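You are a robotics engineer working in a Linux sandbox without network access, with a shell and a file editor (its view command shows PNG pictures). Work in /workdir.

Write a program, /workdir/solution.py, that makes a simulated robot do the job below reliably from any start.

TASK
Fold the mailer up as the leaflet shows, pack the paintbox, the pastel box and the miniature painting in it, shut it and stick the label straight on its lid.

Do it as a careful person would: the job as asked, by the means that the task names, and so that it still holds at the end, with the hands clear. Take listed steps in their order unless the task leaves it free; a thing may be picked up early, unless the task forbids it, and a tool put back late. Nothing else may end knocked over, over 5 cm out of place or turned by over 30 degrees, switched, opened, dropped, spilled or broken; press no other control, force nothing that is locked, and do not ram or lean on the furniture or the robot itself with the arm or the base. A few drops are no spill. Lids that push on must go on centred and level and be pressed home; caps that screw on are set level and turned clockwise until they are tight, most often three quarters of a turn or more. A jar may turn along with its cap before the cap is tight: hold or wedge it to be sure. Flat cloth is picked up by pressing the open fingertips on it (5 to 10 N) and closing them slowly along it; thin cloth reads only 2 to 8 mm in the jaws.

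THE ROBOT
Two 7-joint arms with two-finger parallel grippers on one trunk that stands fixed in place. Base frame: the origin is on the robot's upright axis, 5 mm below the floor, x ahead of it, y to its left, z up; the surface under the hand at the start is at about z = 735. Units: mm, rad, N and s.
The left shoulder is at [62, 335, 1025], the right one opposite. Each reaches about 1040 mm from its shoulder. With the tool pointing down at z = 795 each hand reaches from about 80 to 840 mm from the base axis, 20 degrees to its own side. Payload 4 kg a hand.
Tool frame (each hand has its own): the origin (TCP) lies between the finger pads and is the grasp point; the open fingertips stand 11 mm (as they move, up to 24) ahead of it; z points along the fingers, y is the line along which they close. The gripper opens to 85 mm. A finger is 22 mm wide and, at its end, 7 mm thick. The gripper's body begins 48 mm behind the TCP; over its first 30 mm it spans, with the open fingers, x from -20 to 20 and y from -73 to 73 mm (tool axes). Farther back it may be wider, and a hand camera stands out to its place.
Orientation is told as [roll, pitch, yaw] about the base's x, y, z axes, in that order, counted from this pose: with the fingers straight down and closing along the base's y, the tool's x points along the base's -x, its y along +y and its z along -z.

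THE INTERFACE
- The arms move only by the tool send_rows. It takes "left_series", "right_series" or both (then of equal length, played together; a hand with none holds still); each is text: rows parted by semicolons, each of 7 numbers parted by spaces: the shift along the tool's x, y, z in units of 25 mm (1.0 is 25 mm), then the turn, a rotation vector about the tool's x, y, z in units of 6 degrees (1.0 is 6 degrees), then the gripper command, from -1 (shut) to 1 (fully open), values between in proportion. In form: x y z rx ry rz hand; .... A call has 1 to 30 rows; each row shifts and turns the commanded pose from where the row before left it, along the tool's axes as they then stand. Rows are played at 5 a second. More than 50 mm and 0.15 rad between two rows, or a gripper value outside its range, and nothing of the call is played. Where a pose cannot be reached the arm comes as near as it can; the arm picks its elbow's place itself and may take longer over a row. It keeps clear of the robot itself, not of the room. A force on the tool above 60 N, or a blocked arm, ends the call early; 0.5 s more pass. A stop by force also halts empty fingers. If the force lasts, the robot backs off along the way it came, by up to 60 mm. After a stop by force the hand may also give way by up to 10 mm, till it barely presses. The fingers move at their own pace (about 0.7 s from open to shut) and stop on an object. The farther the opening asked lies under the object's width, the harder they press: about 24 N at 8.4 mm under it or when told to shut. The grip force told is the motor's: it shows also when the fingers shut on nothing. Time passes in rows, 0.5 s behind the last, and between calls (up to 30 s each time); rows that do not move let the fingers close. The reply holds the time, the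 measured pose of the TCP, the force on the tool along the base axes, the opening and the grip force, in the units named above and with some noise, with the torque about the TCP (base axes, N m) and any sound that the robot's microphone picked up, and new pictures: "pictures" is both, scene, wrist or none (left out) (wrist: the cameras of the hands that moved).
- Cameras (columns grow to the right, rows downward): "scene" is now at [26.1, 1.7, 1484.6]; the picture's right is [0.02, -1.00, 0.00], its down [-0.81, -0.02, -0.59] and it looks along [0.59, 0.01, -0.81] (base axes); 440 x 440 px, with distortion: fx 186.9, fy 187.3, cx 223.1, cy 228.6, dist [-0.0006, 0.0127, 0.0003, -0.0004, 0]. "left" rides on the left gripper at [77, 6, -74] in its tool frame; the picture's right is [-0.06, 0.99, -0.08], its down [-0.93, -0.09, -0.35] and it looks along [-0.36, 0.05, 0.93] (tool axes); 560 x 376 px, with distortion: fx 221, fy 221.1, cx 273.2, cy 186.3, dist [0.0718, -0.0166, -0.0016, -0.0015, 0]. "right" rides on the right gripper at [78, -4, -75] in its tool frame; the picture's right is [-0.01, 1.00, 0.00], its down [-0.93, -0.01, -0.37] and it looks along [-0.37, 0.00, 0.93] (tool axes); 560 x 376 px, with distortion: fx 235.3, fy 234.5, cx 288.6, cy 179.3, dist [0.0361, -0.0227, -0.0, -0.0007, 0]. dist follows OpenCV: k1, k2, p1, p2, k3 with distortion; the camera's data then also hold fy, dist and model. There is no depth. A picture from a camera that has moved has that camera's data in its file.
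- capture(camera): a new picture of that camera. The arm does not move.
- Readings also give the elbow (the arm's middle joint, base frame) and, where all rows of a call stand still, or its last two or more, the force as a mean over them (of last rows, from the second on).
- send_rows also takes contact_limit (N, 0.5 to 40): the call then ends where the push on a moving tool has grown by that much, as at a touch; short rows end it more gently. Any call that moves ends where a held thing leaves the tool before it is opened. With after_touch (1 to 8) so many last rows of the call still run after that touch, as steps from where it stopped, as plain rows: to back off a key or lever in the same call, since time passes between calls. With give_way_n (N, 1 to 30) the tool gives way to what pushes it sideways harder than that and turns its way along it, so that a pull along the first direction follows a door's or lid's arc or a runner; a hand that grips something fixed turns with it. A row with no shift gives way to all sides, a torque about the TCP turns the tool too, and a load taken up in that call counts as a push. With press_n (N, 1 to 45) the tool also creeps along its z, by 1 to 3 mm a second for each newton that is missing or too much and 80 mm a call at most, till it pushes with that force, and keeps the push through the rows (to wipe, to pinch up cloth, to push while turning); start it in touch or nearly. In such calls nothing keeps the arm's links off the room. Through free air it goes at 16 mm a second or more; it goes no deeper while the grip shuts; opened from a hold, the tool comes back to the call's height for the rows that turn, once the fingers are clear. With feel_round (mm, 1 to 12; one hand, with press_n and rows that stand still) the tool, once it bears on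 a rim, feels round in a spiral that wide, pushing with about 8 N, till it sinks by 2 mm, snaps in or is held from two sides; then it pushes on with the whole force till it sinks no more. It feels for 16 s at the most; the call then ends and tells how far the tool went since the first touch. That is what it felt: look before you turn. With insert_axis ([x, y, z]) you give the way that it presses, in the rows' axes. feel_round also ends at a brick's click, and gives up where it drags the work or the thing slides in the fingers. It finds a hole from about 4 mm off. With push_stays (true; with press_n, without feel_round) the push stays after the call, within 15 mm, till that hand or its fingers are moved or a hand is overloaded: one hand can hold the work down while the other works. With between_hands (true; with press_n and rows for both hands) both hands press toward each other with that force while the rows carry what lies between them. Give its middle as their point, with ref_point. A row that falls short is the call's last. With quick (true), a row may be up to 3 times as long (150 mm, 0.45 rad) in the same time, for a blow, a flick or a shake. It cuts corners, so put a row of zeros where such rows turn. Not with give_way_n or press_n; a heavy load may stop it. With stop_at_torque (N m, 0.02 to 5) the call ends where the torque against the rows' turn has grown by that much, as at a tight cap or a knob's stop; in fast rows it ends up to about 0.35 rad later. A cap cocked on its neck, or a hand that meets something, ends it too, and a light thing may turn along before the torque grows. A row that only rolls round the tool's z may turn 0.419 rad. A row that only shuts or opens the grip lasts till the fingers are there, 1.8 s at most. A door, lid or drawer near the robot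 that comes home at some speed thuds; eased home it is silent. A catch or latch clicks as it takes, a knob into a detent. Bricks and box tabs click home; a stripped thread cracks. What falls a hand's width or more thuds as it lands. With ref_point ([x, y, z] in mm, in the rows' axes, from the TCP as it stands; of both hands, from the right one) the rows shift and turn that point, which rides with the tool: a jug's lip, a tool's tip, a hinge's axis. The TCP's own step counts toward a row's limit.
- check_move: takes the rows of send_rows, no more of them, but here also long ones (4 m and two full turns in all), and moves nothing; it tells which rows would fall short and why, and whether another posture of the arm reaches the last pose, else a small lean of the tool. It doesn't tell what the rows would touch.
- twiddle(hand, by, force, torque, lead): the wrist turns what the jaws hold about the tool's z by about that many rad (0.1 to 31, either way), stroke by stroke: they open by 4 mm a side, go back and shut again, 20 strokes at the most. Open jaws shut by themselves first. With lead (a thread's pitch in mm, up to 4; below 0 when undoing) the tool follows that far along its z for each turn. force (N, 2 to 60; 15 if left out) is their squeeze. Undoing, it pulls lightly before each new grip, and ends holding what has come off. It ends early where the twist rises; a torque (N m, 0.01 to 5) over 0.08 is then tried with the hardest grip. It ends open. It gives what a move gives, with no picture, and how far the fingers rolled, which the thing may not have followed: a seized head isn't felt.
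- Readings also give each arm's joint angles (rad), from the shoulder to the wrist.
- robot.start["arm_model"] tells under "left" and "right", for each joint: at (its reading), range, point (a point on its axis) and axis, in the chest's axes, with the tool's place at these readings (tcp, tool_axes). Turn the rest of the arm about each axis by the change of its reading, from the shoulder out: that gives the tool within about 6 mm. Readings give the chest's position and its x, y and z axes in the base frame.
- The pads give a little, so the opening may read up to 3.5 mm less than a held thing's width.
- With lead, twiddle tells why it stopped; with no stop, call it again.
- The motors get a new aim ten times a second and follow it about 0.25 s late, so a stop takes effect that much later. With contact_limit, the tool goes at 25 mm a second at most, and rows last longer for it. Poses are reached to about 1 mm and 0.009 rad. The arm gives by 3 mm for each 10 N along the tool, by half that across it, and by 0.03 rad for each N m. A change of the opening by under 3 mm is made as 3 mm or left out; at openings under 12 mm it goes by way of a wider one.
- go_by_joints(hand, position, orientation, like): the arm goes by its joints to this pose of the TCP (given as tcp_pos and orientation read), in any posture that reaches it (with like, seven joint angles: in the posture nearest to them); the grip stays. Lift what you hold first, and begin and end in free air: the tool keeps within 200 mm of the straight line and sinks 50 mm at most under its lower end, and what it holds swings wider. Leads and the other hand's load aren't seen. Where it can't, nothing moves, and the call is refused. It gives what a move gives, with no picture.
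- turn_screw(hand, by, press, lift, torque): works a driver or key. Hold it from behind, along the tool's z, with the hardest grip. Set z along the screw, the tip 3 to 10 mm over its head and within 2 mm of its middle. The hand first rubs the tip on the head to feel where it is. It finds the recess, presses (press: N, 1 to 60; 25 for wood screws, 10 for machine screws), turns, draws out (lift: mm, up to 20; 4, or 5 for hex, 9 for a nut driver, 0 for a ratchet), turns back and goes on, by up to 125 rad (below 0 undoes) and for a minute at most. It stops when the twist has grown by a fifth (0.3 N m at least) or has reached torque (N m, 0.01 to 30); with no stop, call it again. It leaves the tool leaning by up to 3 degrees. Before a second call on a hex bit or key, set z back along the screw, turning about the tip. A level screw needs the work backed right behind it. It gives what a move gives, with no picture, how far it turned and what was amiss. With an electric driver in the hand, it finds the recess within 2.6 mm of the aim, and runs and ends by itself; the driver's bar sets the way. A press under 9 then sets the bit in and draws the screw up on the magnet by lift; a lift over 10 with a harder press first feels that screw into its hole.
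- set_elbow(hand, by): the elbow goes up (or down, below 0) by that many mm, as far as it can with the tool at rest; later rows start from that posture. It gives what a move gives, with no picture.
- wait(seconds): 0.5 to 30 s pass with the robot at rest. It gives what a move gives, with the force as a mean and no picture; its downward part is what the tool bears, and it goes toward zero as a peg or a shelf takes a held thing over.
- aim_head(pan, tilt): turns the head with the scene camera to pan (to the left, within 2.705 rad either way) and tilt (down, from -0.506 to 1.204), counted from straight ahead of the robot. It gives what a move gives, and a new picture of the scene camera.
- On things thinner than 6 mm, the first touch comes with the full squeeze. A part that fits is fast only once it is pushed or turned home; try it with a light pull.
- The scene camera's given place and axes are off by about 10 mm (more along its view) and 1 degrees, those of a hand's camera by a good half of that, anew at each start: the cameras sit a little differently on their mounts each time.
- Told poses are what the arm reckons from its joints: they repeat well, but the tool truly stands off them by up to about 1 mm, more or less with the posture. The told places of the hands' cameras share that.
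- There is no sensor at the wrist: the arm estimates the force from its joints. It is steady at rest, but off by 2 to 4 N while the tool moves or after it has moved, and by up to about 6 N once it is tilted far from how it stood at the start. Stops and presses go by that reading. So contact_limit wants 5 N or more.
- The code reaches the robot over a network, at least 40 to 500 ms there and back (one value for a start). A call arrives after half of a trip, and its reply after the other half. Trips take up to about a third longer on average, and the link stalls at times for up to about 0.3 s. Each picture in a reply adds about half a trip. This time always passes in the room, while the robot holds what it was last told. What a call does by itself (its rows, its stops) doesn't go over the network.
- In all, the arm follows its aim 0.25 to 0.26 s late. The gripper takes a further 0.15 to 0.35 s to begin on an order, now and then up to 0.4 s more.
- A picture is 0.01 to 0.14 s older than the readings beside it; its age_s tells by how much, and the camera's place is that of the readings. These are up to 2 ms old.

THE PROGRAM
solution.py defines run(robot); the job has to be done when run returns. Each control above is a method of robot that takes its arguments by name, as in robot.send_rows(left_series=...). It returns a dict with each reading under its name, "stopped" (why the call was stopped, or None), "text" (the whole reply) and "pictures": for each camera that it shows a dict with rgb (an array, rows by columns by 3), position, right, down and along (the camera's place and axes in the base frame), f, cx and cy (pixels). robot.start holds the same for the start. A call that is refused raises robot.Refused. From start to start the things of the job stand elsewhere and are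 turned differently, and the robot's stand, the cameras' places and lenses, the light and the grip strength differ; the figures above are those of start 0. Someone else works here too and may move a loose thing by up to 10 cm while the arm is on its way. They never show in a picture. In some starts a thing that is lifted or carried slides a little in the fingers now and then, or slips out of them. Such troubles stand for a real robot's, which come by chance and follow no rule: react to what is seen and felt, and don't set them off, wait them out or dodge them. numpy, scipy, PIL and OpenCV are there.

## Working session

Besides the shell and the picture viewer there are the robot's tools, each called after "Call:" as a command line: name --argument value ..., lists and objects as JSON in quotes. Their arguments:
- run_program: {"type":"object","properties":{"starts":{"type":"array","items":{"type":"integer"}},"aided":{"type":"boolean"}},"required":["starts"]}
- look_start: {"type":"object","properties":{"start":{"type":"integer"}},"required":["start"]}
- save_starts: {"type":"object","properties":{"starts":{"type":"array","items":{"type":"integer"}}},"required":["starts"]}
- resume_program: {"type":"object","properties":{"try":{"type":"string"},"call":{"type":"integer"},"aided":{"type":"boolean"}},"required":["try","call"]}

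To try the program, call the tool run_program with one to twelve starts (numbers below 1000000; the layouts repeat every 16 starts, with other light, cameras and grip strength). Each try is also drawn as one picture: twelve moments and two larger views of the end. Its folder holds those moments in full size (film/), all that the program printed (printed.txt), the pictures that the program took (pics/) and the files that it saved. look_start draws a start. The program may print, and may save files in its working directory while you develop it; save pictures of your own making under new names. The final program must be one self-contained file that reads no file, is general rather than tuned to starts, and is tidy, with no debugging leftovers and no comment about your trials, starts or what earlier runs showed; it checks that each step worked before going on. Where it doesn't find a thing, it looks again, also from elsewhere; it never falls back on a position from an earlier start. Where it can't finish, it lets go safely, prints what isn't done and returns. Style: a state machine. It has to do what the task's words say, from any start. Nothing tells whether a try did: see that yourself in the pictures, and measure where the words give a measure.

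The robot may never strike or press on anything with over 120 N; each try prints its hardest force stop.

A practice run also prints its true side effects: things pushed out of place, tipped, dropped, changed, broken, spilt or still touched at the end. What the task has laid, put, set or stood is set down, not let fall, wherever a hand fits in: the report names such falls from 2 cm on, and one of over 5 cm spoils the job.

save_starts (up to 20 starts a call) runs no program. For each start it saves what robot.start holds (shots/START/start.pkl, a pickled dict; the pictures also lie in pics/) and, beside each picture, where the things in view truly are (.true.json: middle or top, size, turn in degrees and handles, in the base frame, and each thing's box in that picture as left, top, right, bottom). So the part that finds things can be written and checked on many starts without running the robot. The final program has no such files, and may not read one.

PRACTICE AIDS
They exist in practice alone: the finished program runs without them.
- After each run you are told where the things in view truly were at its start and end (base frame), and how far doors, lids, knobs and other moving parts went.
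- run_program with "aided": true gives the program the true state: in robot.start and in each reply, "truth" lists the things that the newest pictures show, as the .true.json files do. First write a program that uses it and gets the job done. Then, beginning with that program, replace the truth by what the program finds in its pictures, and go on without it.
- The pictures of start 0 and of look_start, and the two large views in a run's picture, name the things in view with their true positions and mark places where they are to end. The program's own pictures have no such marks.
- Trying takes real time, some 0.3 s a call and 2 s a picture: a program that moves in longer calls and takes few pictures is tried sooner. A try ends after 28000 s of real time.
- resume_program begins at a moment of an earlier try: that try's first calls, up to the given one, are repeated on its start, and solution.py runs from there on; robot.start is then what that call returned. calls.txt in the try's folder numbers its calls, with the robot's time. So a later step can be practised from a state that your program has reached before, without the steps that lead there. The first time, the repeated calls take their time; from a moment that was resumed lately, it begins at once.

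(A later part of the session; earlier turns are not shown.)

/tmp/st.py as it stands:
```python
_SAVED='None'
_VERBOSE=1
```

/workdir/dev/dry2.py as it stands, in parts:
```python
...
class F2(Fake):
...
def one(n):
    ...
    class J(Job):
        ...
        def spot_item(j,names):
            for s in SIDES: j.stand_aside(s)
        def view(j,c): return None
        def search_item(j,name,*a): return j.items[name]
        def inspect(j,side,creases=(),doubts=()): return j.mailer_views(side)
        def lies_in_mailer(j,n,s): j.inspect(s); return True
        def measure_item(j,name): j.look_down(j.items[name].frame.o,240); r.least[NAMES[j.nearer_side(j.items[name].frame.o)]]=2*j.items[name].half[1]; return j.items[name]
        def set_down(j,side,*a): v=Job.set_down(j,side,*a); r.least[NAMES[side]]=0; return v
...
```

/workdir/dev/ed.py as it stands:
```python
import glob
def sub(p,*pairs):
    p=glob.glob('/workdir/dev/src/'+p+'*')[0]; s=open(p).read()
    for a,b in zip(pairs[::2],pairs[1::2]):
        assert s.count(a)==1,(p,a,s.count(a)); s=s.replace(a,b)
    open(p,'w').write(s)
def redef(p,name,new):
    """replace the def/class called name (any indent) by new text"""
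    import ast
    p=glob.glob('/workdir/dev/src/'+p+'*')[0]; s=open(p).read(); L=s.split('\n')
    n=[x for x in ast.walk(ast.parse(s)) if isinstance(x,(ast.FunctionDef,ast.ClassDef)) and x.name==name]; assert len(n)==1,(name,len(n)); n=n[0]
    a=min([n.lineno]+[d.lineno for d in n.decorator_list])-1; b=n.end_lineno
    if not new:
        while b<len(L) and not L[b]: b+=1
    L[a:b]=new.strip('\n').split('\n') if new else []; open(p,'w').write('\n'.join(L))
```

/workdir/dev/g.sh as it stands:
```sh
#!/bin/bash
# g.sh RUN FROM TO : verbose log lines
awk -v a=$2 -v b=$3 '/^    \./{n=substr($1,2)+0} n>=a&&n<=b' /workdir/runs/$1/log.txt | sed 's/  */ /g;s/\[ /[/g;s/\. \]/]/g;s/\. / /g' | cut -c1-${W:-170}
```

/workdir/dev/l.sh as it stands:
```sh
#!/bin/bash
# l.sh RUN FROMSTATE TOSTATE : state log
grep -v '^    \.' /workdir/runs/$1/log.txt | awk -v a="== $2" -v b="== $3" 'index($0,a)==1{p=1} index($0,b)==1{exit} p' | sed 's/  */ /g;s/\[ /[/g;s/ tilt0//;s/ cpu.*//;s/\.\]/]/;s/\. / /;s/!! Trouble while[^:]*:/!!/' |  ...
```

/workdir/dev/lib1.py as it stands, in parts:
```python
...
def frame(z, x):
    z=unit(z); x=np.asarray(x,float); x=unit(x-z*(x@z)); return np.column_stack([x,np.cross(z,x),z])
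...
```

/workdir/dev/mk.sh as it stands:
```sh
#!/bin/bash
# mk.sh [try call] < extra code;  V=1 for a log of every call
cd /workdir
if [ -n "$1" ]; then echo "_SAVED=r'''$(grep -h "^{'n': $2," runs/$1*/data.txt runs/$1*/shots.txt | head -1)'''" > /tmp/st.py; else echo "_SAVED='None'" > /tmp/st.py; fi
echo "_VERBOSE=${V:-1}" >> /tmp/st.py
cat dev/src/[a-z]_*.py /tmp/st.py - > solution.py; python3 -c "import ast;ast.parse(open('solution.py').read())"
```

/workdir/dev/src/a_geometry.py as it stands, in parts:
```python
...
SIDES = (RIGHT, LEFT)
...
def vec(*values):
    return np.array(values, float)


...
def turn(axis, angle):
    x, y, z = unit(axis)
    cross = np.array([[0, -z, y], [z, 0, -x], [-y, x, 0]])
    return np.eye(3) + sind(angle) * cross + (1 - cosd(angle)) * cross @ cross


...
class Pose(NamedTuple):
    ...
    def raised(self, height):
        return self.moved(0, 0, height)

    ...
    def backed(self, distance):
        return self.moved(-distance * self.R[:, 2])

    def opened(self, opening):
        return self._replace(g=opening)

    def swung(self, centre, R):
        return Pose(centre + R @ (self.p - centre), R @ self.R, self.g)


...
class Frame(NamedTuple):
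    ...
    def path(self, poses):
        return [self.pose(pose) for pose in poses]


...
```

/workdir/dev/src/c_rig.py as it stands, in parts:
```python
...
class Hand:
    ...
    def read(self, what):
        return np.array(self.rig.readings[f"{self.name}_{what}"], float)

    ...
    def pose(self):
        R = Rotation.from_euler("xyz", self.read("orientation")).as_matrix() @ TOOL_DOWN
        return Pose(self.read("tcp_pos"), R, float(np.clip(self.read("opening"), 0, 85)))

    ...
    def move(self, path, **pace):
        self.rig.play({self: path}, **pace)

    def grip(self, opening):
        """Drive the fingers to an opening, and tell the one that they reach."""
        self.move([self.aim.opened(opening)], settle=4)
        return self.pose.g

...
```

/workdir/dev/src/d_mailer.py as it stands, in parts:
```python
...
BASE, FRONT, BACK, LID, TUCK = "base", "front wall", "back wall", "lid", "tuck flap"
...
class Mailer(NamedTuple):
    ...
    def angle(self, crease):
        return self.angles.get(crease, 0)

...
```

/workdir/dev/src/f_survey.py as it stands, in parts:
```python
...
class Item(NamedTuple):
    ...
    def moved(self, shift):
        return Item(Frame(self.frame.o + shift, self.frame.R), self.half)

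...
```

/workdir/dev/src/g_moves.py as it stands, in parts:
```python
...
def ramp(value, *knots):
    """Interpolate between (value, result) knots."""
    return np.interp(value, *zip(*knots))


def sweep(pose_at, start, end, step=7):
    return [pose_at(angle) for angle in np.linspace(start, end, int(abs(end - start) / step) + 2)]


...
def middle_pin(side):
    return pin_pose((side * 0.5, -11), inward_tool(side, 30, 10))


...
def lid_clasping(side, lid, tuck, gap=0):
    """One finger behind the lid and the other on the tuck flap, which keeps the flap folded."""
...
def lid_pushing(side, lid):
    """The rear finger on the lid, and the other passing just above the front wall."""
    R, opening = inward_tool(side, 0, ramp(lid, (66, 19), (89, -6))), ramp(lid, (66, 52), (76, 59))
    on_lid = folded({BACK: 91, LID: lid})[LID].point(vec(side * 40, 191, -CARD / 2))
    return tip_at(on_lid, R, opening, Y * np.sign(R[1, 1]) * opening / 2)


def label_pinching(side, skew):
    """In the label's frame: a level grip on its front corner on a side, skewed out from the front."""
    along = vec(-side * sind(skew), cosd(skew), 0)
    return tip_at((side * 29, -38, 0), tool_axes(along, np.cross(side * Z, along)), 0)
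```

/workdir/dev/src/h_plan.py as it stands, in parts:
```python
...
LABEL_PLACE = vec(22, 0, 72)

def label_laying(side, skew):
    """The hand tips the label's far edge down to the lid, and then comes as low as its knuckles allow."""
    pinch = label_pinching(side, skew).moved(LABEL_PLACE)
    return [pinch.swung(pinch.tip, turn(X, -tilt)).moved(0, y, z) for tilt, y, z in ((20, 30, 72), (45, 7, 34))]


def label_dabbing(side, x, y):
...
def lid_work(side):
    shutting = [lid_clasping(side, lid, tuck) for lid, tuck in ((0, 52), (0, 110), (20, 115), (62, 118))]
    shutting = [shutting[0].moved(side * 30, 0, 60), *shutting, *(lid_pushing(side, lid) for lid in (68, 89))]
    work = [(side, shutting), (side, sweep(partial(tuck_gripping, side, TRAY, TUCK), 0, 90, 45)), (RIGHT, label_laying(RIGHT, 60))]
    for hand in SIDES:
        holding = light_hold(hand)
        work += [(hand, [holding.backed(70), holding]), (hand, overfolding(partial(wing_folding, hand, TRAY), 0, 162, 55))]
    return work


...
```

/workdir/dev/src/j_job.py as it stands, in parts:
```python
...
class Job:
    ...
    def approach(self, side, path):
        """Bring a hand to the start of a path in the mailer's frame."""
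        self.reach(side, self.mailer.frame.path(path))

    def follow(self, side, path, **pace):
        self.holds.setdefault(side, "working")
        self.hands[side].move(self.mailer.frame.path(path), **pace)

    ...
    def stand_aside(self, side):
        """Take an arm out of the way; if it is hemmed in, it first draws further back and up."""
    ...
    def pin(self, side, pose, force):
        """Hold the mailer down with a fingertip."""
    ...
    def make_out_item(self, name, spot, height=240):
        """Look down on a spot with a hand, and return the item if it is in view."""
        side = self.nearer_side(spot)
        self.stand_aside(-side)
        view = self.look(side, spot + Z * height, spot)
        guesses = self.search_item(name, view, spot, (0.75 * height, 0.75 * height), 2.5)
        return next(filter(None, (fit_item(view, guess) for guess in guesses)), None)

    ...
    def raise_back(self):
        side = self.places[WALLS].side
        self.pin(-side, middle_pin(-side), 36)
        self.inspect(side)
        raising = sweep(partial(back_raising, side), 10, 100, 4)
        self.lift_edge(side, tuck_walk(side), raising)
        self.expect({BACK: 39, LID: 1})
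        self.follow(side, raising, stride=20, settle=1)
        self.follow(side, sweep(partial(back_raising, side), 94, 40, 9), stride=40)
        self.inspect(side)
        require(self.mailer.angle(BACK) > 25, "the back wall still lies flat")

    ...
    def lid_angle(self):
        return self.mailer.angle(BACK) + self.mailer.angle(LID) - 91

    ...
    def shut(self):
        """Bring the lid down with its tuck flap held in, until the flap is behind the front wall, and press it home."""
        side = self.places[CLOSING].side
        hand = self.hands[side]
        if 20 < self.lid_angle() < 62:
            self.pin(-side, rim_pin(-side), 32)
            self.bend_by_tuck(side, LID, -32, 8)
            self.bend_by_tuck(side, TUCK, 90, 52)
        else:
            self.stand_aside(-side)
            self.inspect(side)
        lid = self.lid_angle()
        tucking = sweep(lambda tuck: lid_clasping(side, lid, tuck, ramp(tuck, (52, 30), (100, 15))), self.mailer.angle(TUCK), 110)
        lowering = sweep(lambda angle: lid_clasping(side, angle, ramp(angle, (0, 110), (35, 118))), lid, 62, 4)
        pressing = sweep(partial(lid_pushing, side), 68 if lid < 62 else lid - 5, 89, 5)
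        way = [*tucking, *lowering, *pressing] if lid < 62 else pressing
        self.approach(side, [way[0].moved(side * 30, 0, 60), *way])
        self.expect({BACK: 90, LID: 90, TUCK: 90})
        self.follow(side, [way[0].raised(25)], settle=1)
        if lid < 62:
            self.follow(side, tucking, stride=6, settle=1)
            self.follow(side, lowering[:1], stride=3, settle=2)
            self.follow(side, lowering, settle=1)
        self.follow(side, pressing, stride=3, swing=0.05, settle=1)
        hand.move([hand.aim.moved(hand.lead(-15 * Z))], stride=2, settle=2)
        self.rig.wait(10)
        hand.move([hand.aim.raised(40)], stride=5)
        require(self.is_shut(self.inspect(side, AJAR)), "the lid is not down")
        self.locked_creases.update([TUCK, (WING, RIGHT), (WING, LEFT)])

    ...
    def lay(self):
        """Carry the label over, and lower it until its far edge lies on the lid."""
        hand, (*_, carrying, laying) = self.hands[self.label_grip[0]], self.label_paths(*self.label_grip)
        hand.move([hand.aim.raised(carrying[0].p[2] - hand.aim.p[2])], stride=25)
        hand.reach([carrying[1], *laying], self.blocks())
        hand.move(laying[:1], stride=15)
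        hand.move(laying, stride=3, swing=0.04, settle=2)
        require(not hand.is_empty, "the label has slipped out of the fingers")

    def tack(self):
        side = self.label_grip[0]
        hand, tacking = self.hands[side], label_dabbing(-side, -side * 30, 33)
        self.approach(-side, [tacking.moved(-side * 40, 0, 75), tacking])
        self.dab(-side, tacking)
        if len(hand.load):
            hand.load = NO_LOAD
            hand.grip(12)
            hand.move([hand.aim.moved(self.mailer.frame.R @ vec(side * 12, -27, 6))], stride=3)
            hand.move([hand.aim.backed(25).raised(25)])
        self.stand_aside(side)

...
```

```bash
cd /workdir && python3 - <<'E'
exec(open('dev/ed.py').read())
sub('g','def label_pinching(side, skew):','''def lid_shutting(side, lid, tuck):
    """From a lid and a tuck flap at some angles: the ways to fold the flap in, to lower the lid and to press it home."""
    tucking = sweep(lambda angle: lid_clasping(side, lid, angle, ramp(angle, (52, 30), (100, 15))), tuck, 110)
    lowering = sweep(lambda angle: lid_clasping(side, angle, ramp(angle, (0, 110), (35, 118))), lid, 62, 4)
    pressing = sweep(partial(lid_pushing, side), 68 if lid < 62 else lid - 5, 89, 5)
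    return (tucking, lowering, pressing) if lid < 62 else ([], [], pressing)


def over_lid(side, pose):
    return pose.moved(side * 30, -12, 45)


def label_pinching(side, skew):''')
sub('j','''        lid = self.lid_angle()
        tucking = sweep(lambda tuck: lid_clasping(side, lid, tuck, ramp(tuck, (52, 30), (100, 15))), self.mailer.angle(TUCK), 110)
        lowering = sweep(lambda angle: lid_clasping(side, angle, ramp(angle, (0, 110), (35, 118))), lid, 62, 4)
        pressing = sweep(partial(lid_pushing, side), 68 if lid < 62 else lid - 5, 89, 5)
        way = [*tucking, *lowering, *pressing] if lid < 62 else pressing
        self.approach(side, [way[0].moved(side * 30, 0, 60), *way])
''','''        tucking, lowering, pressing = lid_shutting(side, self.lid_angle(), self.mailer.angle(TUCK))
        way = tucking + lowering + pressing
        self.approach(side, [over_lid(side, way[0]), *way])
''','''        if lid < 62:
            self.follow(side, tucking''','''        if tucking:
            self.follow(side, tucking''')
sub('h','''    shutting = [lid_clasping(side, lid, tuck) for lid, tuck in ((0, 52), (0, 110), (20, 115), (62, 118))]
    shutting = [shutting[0].moved(side * 30, 0, 60), *shutting, *(lid_pushing(side, lid) for lid in (68, 89))]
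''','''    tucking, lowering, pressing = lid_shutting(side, -3, 52)
    shutting = [over_lid(side, tucking[0]), tucking[0].raised(25), *lowering[::5], pressing[0], pressing[-1]]
''')
E
for s in 122 123 126; do dev/l.sh 075_start$s RAISE_BACK CREASE_BACK; done; sed -n '/^class Walk/,/^def front_raising/p' dev/src/g_moves.py | head -90; grep -n "def back_raising" -A8 dev/src/g_moves.py;  grep -n "def tuck_walk" -A6 dev/src/g_moves.py
```

```text
== RAISE_BACK #195 t350
 I a0.98 #214 [513 -5] -61.7  FW=26(27)
 I a0.99 #254 [513 -7] -64.1  FW=26(27)
!! the back wall still lies flat
 I a0.99 #267 [513 -8] -64.1  FW=26(27)
 I a0.98 #273 [512 -8] -64.1  FW=26(27)
 I a0.99 #292 [509 -2] -59.2  FW=26(27)
== RAISE_BACK #292 t520
 I a0.98 #303 [509 -2] -59.2  FW=26(27)
 I a0.97 #337 [510 -3] -60.3  BW=37(38) FW=26(27) L=2(1)
== RAISE_BACK #262 t552
 I a0.97 #277 [528 -156] -112.2  FW=29(30)
 I a0.97 #310 [530 -154] -109.8  FW=29(29)
!! the back wall still lies flat
 I a0.98 #321 [530 -155] -109.8  FW=29(29)
== RAISE_BACK #321 t666
 I a0.96 #333 [530 -154] -109.8  FW=29(29)
 I a0.81 #366 [531 -153] -108.9  BW=39(39) FW=29(29)
== RAISE_BACK #193 t390
 I a0.95 #211 [510 34] -111.6  FW=28(29)
 I a0.97 #250 [511 36] -109.1  FW=28(29)
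!! the back wall still lies flat
 I a0.99 #264 [511 37] -109.2  FW=28(29)
 I a0.99 #270 [511 37] -109.2  FW=28(29)
 I a0.98 #288 [511 34] -112.7  FW=28(29)
== RAISE_BACK #288 t575
 I a0.96 #299 [512 34] -112.7  FW=28(29)
 I a0.97 #332 [514 36] -110.6  FW=28(29)
!! the back wall still lies flat
 I a0.99 #344 [513 37] -110.7  FW=28(29)
 I a0.99 #352 [513 36] -110.7  FW=28(29)
 I a0.99 #370 [513 34] -113.1  FW=28(29)
 I a0.99 #386 [507 32] -113.9  FW=27(28)
== RAISE_BACK #386 t746
 I a0.95 #397 [508 32] -113.8  FW=28(28)
 I a0.89 #429 [509 32] -112.5  BW=39(39) FW=28(28)
class Walk(NamedTuple):
    """Works the fingertips under a flat edge: one pushes on it and rolls it up, then the other slips below."""
    hover: Pose
    on_card: Pose
    at_edge: Pose
    inward: np.ndarray
    path: list


def edge_walk(edge, inward, along, span, inset, opening=14, roll=30, yaw=14, push=3.5):
    """The walk at a point of an edge that is a span away from its crease; the card is felt for at an inset."""
    upright, spread = tool_axes(-Z, inward), opening / 2 + 2.7
    first = vec(11, spread * np.sign(upright[:, 1] @ along), -2)
    second = first * (1, -1, 1) - Z * 2 * spread * sind(roll) / cosd(roll)

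    def step(finger, yawed, rolled, pitched, height=0.8, depth=push):
        R = turn(np.cross(inward, Z), pitched) @ turn(np.cross(along, inward), yawed) @ turn(np.cross(along, Z), rolled) @ upright
        pose = tip_at(edge - (finger is second) * along * 2 * spread / cosd(roll), R, opening, finger)
        rise = height - pose.lowest
        return pose.moved(Z * rise + inward * (depth + max(rise - 2, 0) ** 2 / 2 / span))

    at_edge = step(first, yaw, -1, -2, 0, 0)
    path = [step(first, yaw, -1, -2, -0.2, depth) for depth in (-3, push)]
    path += [step(first, yaw, roll * share, 0) for share in (1 / 3, 2 / 3, 1)] + [step(first, 0, roll, 0)]
    path += [step(second, -yaw, rolled, pitched) for rolled, pitched in ((roll, 0), (roll / 2, 2), (0, 6))]
    path += [step(second, 0, 0, 18), step(second, 0, 0, 32), step(second, 0, 0, 45, depth=push + 2)]
    on_card = at_edge.moved(inward * inset + Z * CARD)
    return Walk(on_card.raised(50), on_card, at_edge, inward, path)


def front_walk(side):
    return edge_walk(vec(side * 25, -127.1, 0), Y, side * X, 110, 30, opening=44, roll=16, yaw=9, push=4)


def tuck_walk(side):
    return edge_walk(vec(side * 82.4, 275, 0), -side * X, Y, 300, 20)


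def flap_walk(side):
    return edge_walk(vec(side * 243, 8, 0), -side * X, Y, 145, 20)


def front_raising(angle):
133:def back_raising(side, angle):
134-    x = side * ramp(angle, (8, 80), (20, 74), (70, 66), (130, 55))
135-    return behind({BACK: angle}, TUCK, (x, 261.5), back_tool(side, angle), ramp(angle, (8, 14), (25, 0)))
136-
137-
138-def back_creasing(side, angle):
139-    return behind({BACK: angle}, BACK, (0, 119.5), back_tool(side, angle))
140-
141-
109:def tuck_walk(side):
110-    return edge_walk(vec(side * 82.4, 275, 0), -side * X, Y, 300, 20)
111-
112-
113-def flap_walk(side):
114-    return edge_walk(vec(side * 243, 8, 0), -side * X, Y, 145, 20)
115-
```

```bash
cd /workdir && grep -c "back wall still lies flat" runs/06[567]_*/log.txt | grep -v ':0'; grep -n "def middle_pin" -A3 dev/src/g_moves.py; W=90 dev/g.sh 075_start123 279 302 | cut -d' ' -f2,5-; echo; W=90 dev/g.sh 075_start123 335 358 | cut -d' ' -f2,5-; grep -n "pin:" runs/075_start123/log.txt | sed -n 2,3p
```

```text
runs/065_start79/log.txt:1
runs/066_start102/log.txt:1
runs/067_start107/log.txt:1
48:def middle_pin(side):
49-    return pin_pose((side * 0.5, -11), inward_tool(side, 30, 10))
50-
51-
.279 follow:1757 r[75.6 268.5 10] F[0 3 -1] g14.0 s0.46
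.280 lift_edge:2102 r[75.6 268.2 7.6] F[1 2 0] g14.0 s0.46
.281 lift_edge:2102 r[75.5 267.9 4.9] F[1 3 0] g14.0 s0.47
.282 lift_edge:2102 r[75 269 3.9] F[2 2 1] g14.0 s0.46
.283 lift_edge:2102 r[74.9 269.2 3.6] F[2 1 4] g14.0 s0.47
.284 follow:1757 r[102 268.3 0.8] F[-1 2 0] g14.0 s0.57
.285 lift_edge:2106 r[99.7 267.7 0.8] F[1 2 0] g14.0 s0.56
.286 lift_edge:2106 r[96.9 268 0.8] F[2 2 0] g14.0 s0.55
.287 lift_edge:2106 r[96.5 268.1 0.9] F[4 2 0] g13.6 s0.55
.288 follow:1757 r[102.3 268.3 1] F[0 1 1] g14.0 s0.55
.289 follow:1757 r[101.3 268 1.2] F[3 1 2] g14.0 s0.54
.290 follow:1757 r[96.5 268.7 1.1] F[6 1 2] g13.6 s0.52
.291 follow:1757 r[96.1 269 2.3] F[4 1 -2] g14.0 s0.95
.292 follow:1757 r[96.1 269.6 4.6] F[3 3 0] g14.0 s1.15
.293 follow:1757 r[95.7 270.1 6.5] F[4 1 0] g13.6 s0.93
.294 follow:1757 r[93.5 267.1 6.6] F[5 2 0] g13.6 s0.97
.295 follow:1757 r[96.1 263.6 6.6] F[3 3 -1] g14.0 s1.05
.296 follow:1757 r[95.5 262.5 3.4] F[5 4 -2] g14.0 s1.08
.297 follow:1757 r[94.1 259.6 1.7] F[5 3 -2] g14.5 s0.75
.298 follow:1757 r[89.2 263.8 4.1] F[4 1 -2] g14.0 s0.84
.299 follow:1757 r[85 263.7 6.3] F[5 4 -4] g14.5 s0.90
.300 follow:1757 r[78.9 264 8.8] F[3 2 -4] g14.5 s0.92
.301 follow:1757 r[59 35.3 204.3] F[0 2 -2] g0.0 s0.82
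.302 follow:1757 r[70.3 233.1 109.7] F[-1 1 -2] g0.0 s0.98

.335 follow:1757 r[75.8 268.2 9.9] F[1 3 -1] g15.2 s0.37
.336 lift_edge:2102 r[75.4 268.4 7] F[1 1 0] g15.2 s0.36
.337 lift_edge:2102 r[75.5 268.3 4.6] F[1 3 0] g15.2 s0.37
.338 lift_edge:2102 r[75.2 269 3.7] F[2 2 2] g14.7 s0.37
.339 lift_edge:2102 r[75 269.4 3.5] F[2 2 4] g14.7 s0.37
.340 follow:1757 r[102.3 268.3 0.8] F[0 3 -1] g15.2 s0.46
.341 lift_edge:2106 r[99.3 268.4 0.9] F[1 3 -1] g15.2 s0.45
.342 lift_edge:2106 r[97.8 268.5 0.9] F[3 2 -1] g15.2 s0.45
.343 lift_edge:2106 r[97.2 268.6 1.1] F[6 2 -1] g14.7 s0.44
.344 follow:1757 r[102.1 268.6 1] F[-1 2 -2] g15.2 s0.46
.345 follow:1757 r[100.5 268.5 0.9] F[1 2 -1] g15.2 s0.46
.346 follow:1757 r[97.1 269.1 0.9] F[6 3 0] g15.2 s0.44
.347 follow:1757 r[96.1 269.7 2.4] F[5 2 -1] g14.7 s0.89
.348 follow:1757 r[95.8 270.2 4.7] F[4 3 -4] g14.7 s1.18
.349 follow:1757 r[95.4 271.1 6.8] F[3 2 -1] g14.7 s0.97
.350 follow:1757 r[93.4 268.3 6.8] F[6 1 0] g14.7 s1.01
.351 follow:1757 r[97.1 265 6.9] F[5 2 0] g14.7 s1.08
.352 follow:1757 r[96 262.4 3.7] F[3 1 0] g14.7 s1.03
.353 follow:1757 r[94.3 259.7 1.7] F[4 2 0] g14.7 s0.67
.354 follow:1757 r[88.6 263 3.7] F[3 1 -2] g15.2 s0.75
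.355 follow:1757 r[84.3 263.2 5.9] F[4 0 -2] g15.2 s0.81
.356 follow:1757 r[76.8 262.6 7.9] F[2 1 -1] g14.5 s0.80
.357 follow:1757 r[59.6 35.1 204] F[0 5 -2] g0.0 s0.87
.358 follow:1757 r[69.7 233.5 109.5] F[0 1 -4] g0.0 s0.89
250:    .271 t576 s pin:1785 l[ -0.8 -10.6   8.9] F[-1 -3 36] g0.0 s0.98
303:    .325 t677 s pin:1785 l[ -0.8 -11.1   9. ] F[ 1 -3 38] g0.0 s1.08
```

```bash
cd /workdir && python3 - <<'E'
exec(open('dev/ed.py').read())
sub('j','self.pin(-side, middle_pin(-side), 36)','self.pin(-side, middle_pin(-side), 45)')
E
sed -n 1,34p dev/dry2.py | cut -c1-200; sed -n '71,$p' dev/dry2.py | cut -c1-220
```

```text
# offline dry run of the whole Job on layouts with stubbed perception: python3 dev/dry2.py UNTIL [layouts]
import os,sys; os.environ['OMP_NUM_THREADS']=os.environ['OPENBLAS_NUM_THREADS']='1'
sys.path.insert(0,'/workdir/dev')
exec(open('/workdir/dev/lib.py').read())
from fake2 import Fake
import traceback
L=pickle.load(open('/workdir/dev/layouts.pkl','rb'))
class F2(Fake):
    least={'left':0,'right':0}; calls=0; gbj=0; slack=9
    def reply(s,text='t:'):
        r=Fake.reply(s,text); s.calls+=1
        if text!='t:': print('   ',text,flush=True)
        for h in s.m: r[h+'_gripper_force']=max(0,s.least[h]-r[h+'_opening'])*3; r[h+'_opening']=max(r[h+'_opening'],s.least[h])
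        if s.click: r['text']+='click'
        return r
    click=0
    def go_by_joints(s,**k): s.gbj+=1; return Fake.go_by_joints(s,**k)
def feel(self,d,reach):
    self.synchronise(); self.move([self.aim.moved(d*{14:6,16:7,65:9,60:35}.get(reach,6))]); return self.aim
Hand.press=lambda s,f:0; Hand.lead=lambda s,f:f*0.02; Hand.feel=feel; Hand.push=lambda self:vec(0,0,-50)
_reach=Hand.reach
def reach(s,path,blocks,**k):
    try: _reach(s,path,blocks,**k)
    except Trouble:
        a=s.around(blocks); rows=filled_in(path); print('   reach: ease',s.arm.options(rows,s.joints,a)[1].max(initial=-9).round(2),'bare',s.arm.options(rows,s.joints,Surroundings(s.body))[1].max(init
Hand.reach=reach
def where(): return '>'.join([f.name[:9]+':%d'%f.lineno for f in traceback.extract_stack() if 'j_job' in f.filename][1:][:2])
def agreement(*a,**k): return 1
printed_share=agreement
def one(n):
    m,t,T=L[n]; r=F2(n); r.least=dict(r.least); out=[]; z=m[0][2]
    class J(Job):
        def survey(j):
            j.mailer=Mailer(Frame(*m),{}); j.table=Table(Frame(*t[0]),t[1],[Block(Frame(*a),b,c) for a,b,c in t[2]])
        if g<r.gap2[0] and state.name!='PEEL': r.gap2=(round(g),where(),int(np.argmin([min(clearance(c,q,[b]).min() for c,q in ((c1,r1),(c2,r2))) for b in j.hands[1].body[:3]+j.fixtures()])))
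    r.each=each; r.gap=r.gap2=r.far=(999,)
    for state in State:
        if state.name==sys.argv[1]: break
        try: j.step(state)
        except Trouble as e: out.append('%s: %s @%s'%(state.name,e,[f.name+':%d'%f.lineno for f in traceback.extract_tb(e.__traceback__) if 'j_job' in f.filename][1:])); break
        except Exception: out.append("|".join(l.strip()[-90:] for l in traceback.format_exc().split("\n")[-6:] if "^^" not in l)); break
    return '%d t%.0f calls%d gbj%d slack%.2f %s gap%s %s %s'%(n,r.t,r.calls,r.gbj,r.slack,getattr(r,'where',''),r.gap[0],(r.far,r.gap2),str(j.label_grip)+' '.join(out))
import multiprocessing as mp
with mp.Pool(2) as p:
    for l in p.imap(one,[int(a) for a in sys.argv[2:]] or range(16)): print(l.replace("'",''),flush=True)
```

```bash
cd /workdir && python3 - <<'E'
t=open('dev/dry2.py').read()
t=t.replace("""            for s in SIDES: j.stand_aside(s)
        def view""","""            for s in SIDES: j.stand_aside(s)
            return iter([j.items[names]] if names else [])
        def view""")
t=t.replace("def search_item(j,name,*a): return j.items[name]","def search_item(j,name,*a): return []")
t=t.replace("j.look_down(j.items[name].frame.o,240)","j.make_out_item(name,j.items[name].frame.o)")
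open('dev/dry2.py','w').write(t)
E
rm -f /tmp/places*.txt; timeout 3000 python3 dev/dry2.py X > /tmp/dry.txt 2>&1; cut -c1-230 /tmp/dry.txt
```

```text
Still running in the background as job /tmp/bash_jobs.1000/6f9f1465f973 (pid 17776).
```

```bash
cut -c1-230 /tmp/dry.txt; for i in $(seq 0 15); do grep -o "merit=[a-z.0-9(-]*" /tmp/places$i.txt | sed 's/.*[=(]//' | cut -c1-4 | tr '\n' ' '; echo -n "| "; done
```

```text
0 t1570 calls703 gbj134 slack0.14 crease_fr:590>mailer_vi:247 gap27 ((49, crease_wi:675>overfold:604), (16, align:399>drag_by_f:417, 8)) (1, 75)
1 t1560 calls717 gbj132 slack0.19 lock_side:663>roll_side:641 gap27 ((29, raise_fro:537>pin:203), (18, align:399>drag_by_f:417, 8)) (1, 68)
2 t1598 calls722 gbj139 slack0.04 lock_side:663>roll_side:645 gap27 ((15, raise_fro:537>pin:203), (0, align:399>drag_by_f:417, 8)) (1, 68)
3 t1522 calls687 gbj118 slack0.19 lock_side:663>roll_side:641 gap27 ((49, crease_wi:675>overfold:604), (9, align:399>drag_by_f:417, 8)) (1, 45)
4 t1524 calls677 gbj140 slack0.01 align:399>drag_by_f:417 gap27 ((49, crease_wi:675>overfold:604), (23, raise_bac:557>lift_edge:523, 4)) (1, 45)
5 t1441 calls640 gbj121 slack0.11 lock_side:663>roll_side:641 gap27 ((29, raise_bac:557>lift_edge:521), (14, align:399>drag_by_f:417, 8)) (1, 75)
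    left hand out of reach row 0 8 0.03 [-0.93, 1.67, -1.16, 2.53, 0.15, -0.61, 2.51]
6 t1522 calls658 gbj133 slack0.00 tack:797 gap27 ((17, raise_bac:557>lift_edge:521), (-53, make_room:379>pick:457, 5)) (-1, 68)TACK: a pose is out of reach @[tack:797]
7 t1542 calls696 gbj141 slack0.19 lock_side:663>roll_side:641 gap27 ((49, crease_wi:675>overfold:606), (22, lock_side:663>roll_side:645, 8)) (1, 60)
8 t1511 calls698 gbj114 slack0.11 crease_fr:588 gap27 ((21, raise_bac:557>lift_edge:521), (12, align:399>drag_by_f:417, 9)) (1, 60)
9 t1463 calls662 gbj143 slack0.17 peel:770 gap27 ((47, raise_bac:557>lift_edge:521), (22, lock_side:663>roll_side:645, 8)) (1, 60)
10 t1551 calls688 gbj133 slack0.13 raise_fro:547>follow:178 gap27 ((25, raise_bac:557>lift_edge:521), (19, raise_bac:559>follow:178, 8)) (1, 45)
11 t1574 calls723 gbj140 slack0.15 lock_side:663>roll_side:646 gap27 ((27, raise_fro:537>pin:203), (26, make_room:379>pick:456, 5)) (1, 75)
12 t1536 calls706 gbj122 slack0.17 raise_bac:555>mailer_vi:247 gap27 ((19, raise_bac:557>lift_edge:521), (25, align:399>drag_by_f:417, 8)) (1, 45)
13 t1518 calls682 gbj127 slack0.04 tack:797 gap27 ((18, raise_bac:557>lift_edge:521), (-13, make_room:379>pick:456, 4)) (-1, 75)
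14 t1553 calls699 gbj144 slack0.17 align:391>mailer_vi:247 gap27 ((32, fold_ears:616>overfold:606), (12, align:399>drag_by_f:417, 9)) (1, 75)
15 t1446 calls656 gbj119 slack0.11 raise_fro:547>follow:178 gap27 ((19, raise_bac:557>lift_edge:521), (17, align:399>drag_by_f:417, 8)) (1, 68)
0.35 0.35 0.48 0.63 | 0.41 0.53 0.53 0.67 | 0.29 0.26 0.45 0.33 | 0.44 0.37 0.55 0.65 | 0.32 0.34 0.34 0.65 | 0.43 0.51 0.29 0.61 | 0.32 0.37 0.30 0.55 | 0.42 0.51 0.55 0.66 | 0.44 0.46 0.49 0.58 | 0.45 0.51 0.55 0.64 | 0.37 0.55 0.59 0.65 | 0.46 0.53 0.53 0.65 | 0.41 0.33 0.54 0.65 | 0.34 0.50 0.43 0.62 | 0.38 0.28 0.46 0.57 | 0.44 0.44 0.49 0.64 | 
```

```bash
cd /workdir && python3 - <<'E'
exec(open('dev/ed.py').read())
redef('h','label_laying','''def label_laying(side, skew):
    """The hand tips the label's far edge down to the lid, comes as low as its knuckles allow, lets go and draws away."""
    pinch = label_pinching(side, skew).moved(LABEL_PLACE)
    above, low = (pinch.swung(pinch.tip, turn(X, -tilt)).moved(0, y, z) for tilt, y, z in ((20, 30, 72), (45, 7, 34)))
    return [above, low, *(low.opened(12).moved(side * 12, -27, z) for z in (6, 36))]
''')
sub('j','hand.move(laying, stride=3, swing=0.04, settle=2)','hand.move(laying[:2], stride=3, swing=0.04, settle=2)',
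'''            hand.grip(12)
            hand.move([hand.aim.moved(self.mailer.frame.R @ vec(side * 12, -27, 6))], stride=3)
            hand.move([hand.aim.backed(25).raised(25)])
''','''            leaving = self.mailer.frame.path(label_laying(*self.label_grip)[2:])
            hand.grip(leaving[0].g)
            hand.move(leaving, stride=3)
''')
E
timeout 550 python3 dev/dry2.py X 6 13 12 10 2>&1 | cut -c1-200; sed -n '/def play/,/^class Hand/p' dev/src/c_rig.py
```

```text
6 t1538 calls696 gbj127 slack0.00 lock_side:663>roll_side:645 gap27 ((17, raise_bac:557>lift_edge:521), (-53, make_room:379>pick:457, 5)) (-1, 75)
13 t1506 calls677 gbj123 slack0.08 tack:797 gap27 ((18, raise_bac:557>lift_edge:521), (-13, make_room:379>pick:456, 4)) (-1, 75)
12 t1546 calls705 gbj122 slack0.17 raise_bac:555>mailer_vi:247 gap27 ((19, raise_bac:557>lift_edge:521), (24, align:399>drag_by_f:417, 8)) (1, 45)
10 t1603 calls701 gbj147 slack0.09 raise_fro:547>follow:178 gap27 ((25, raise_bac:557>lift_edge:521), (19, raise_bac:559>follow:178, 8)) (1, 45)
    def play(self, paths, stride=45, swing=0.14, settle=0, **limits):
        """Move hands together along equally long paths, by at most a stride and a swing for each row."""
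        rows = {hand: [] for hand in paths}
        for stage in zip(*(pairwise([hand.aim, *path]) for hand, path in paths.items())):
            steps = max(steps_between(a, b, stride, swing) for a, b in stage)
            for hand, (a, b) in zip(paths, stage):
                rows[hand] += between(a, b, steps)
        rows = {hand: poses + poses[-1:] * settle for hand, poses in rows.items()}
        while any(rows.values()):
            series = {f"{hand.name}_series": ";".join(self.row(a, b) for a, b in pairwise([hand.aim, *poses[:30]]))
                      for hand, poses in rows.items()}
            reply = self.call("send_rows", **series, **limits)
            if reply["stopped"] or "out of reach" in reply["text"]:
                return self.resume(reply, rows, stride, swing)
            for hand, poses in rows.items():
                hand.aim, rows[hand] = poses[:30][-1], poses[30:]

    def resume(self, reply, rows, stride, swing):
        """Go on after a stop that only tells of card leaving the fingers; any other stop is a trouble."""
        reason = reply["stopped"] or "a pose is out of reach"
        if "held thing left" not in reason or any(len(hand.load) for hand in rows):
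            for hand in self.hands.values() if reply["stopped"] else rows:
                hand.synchronise()
            raise Trouble(reason)
        played = int(reason.split("row ")[1].split()[0].strip(":")) - 1
        left = len(next(iter(rows.values()))) - played
        rest = {hand: rows[hand][played:] if hand in rows else [hand.aim] * left for hand in self.hands.values()}
        for hand in rest:
            hand.synchronise()
        self.play(rest, stride * 1.05, swing * 1.03)

    @staticmethod
    def row(a, b):
        values = (*(b.p - a.p) @ a.R / 25, *np.degrees(rotation_vector(a.R.T @ b.R)) / 6, np.clip(b.g / 42.5 - 1, -1, 1))
        return " ".join(f"{value:.6f}" for value in values)


class Hand:
```

```bash
cd /workdir && V=1 dev/mk.sh </dev/null
```

```text
(no output)
```

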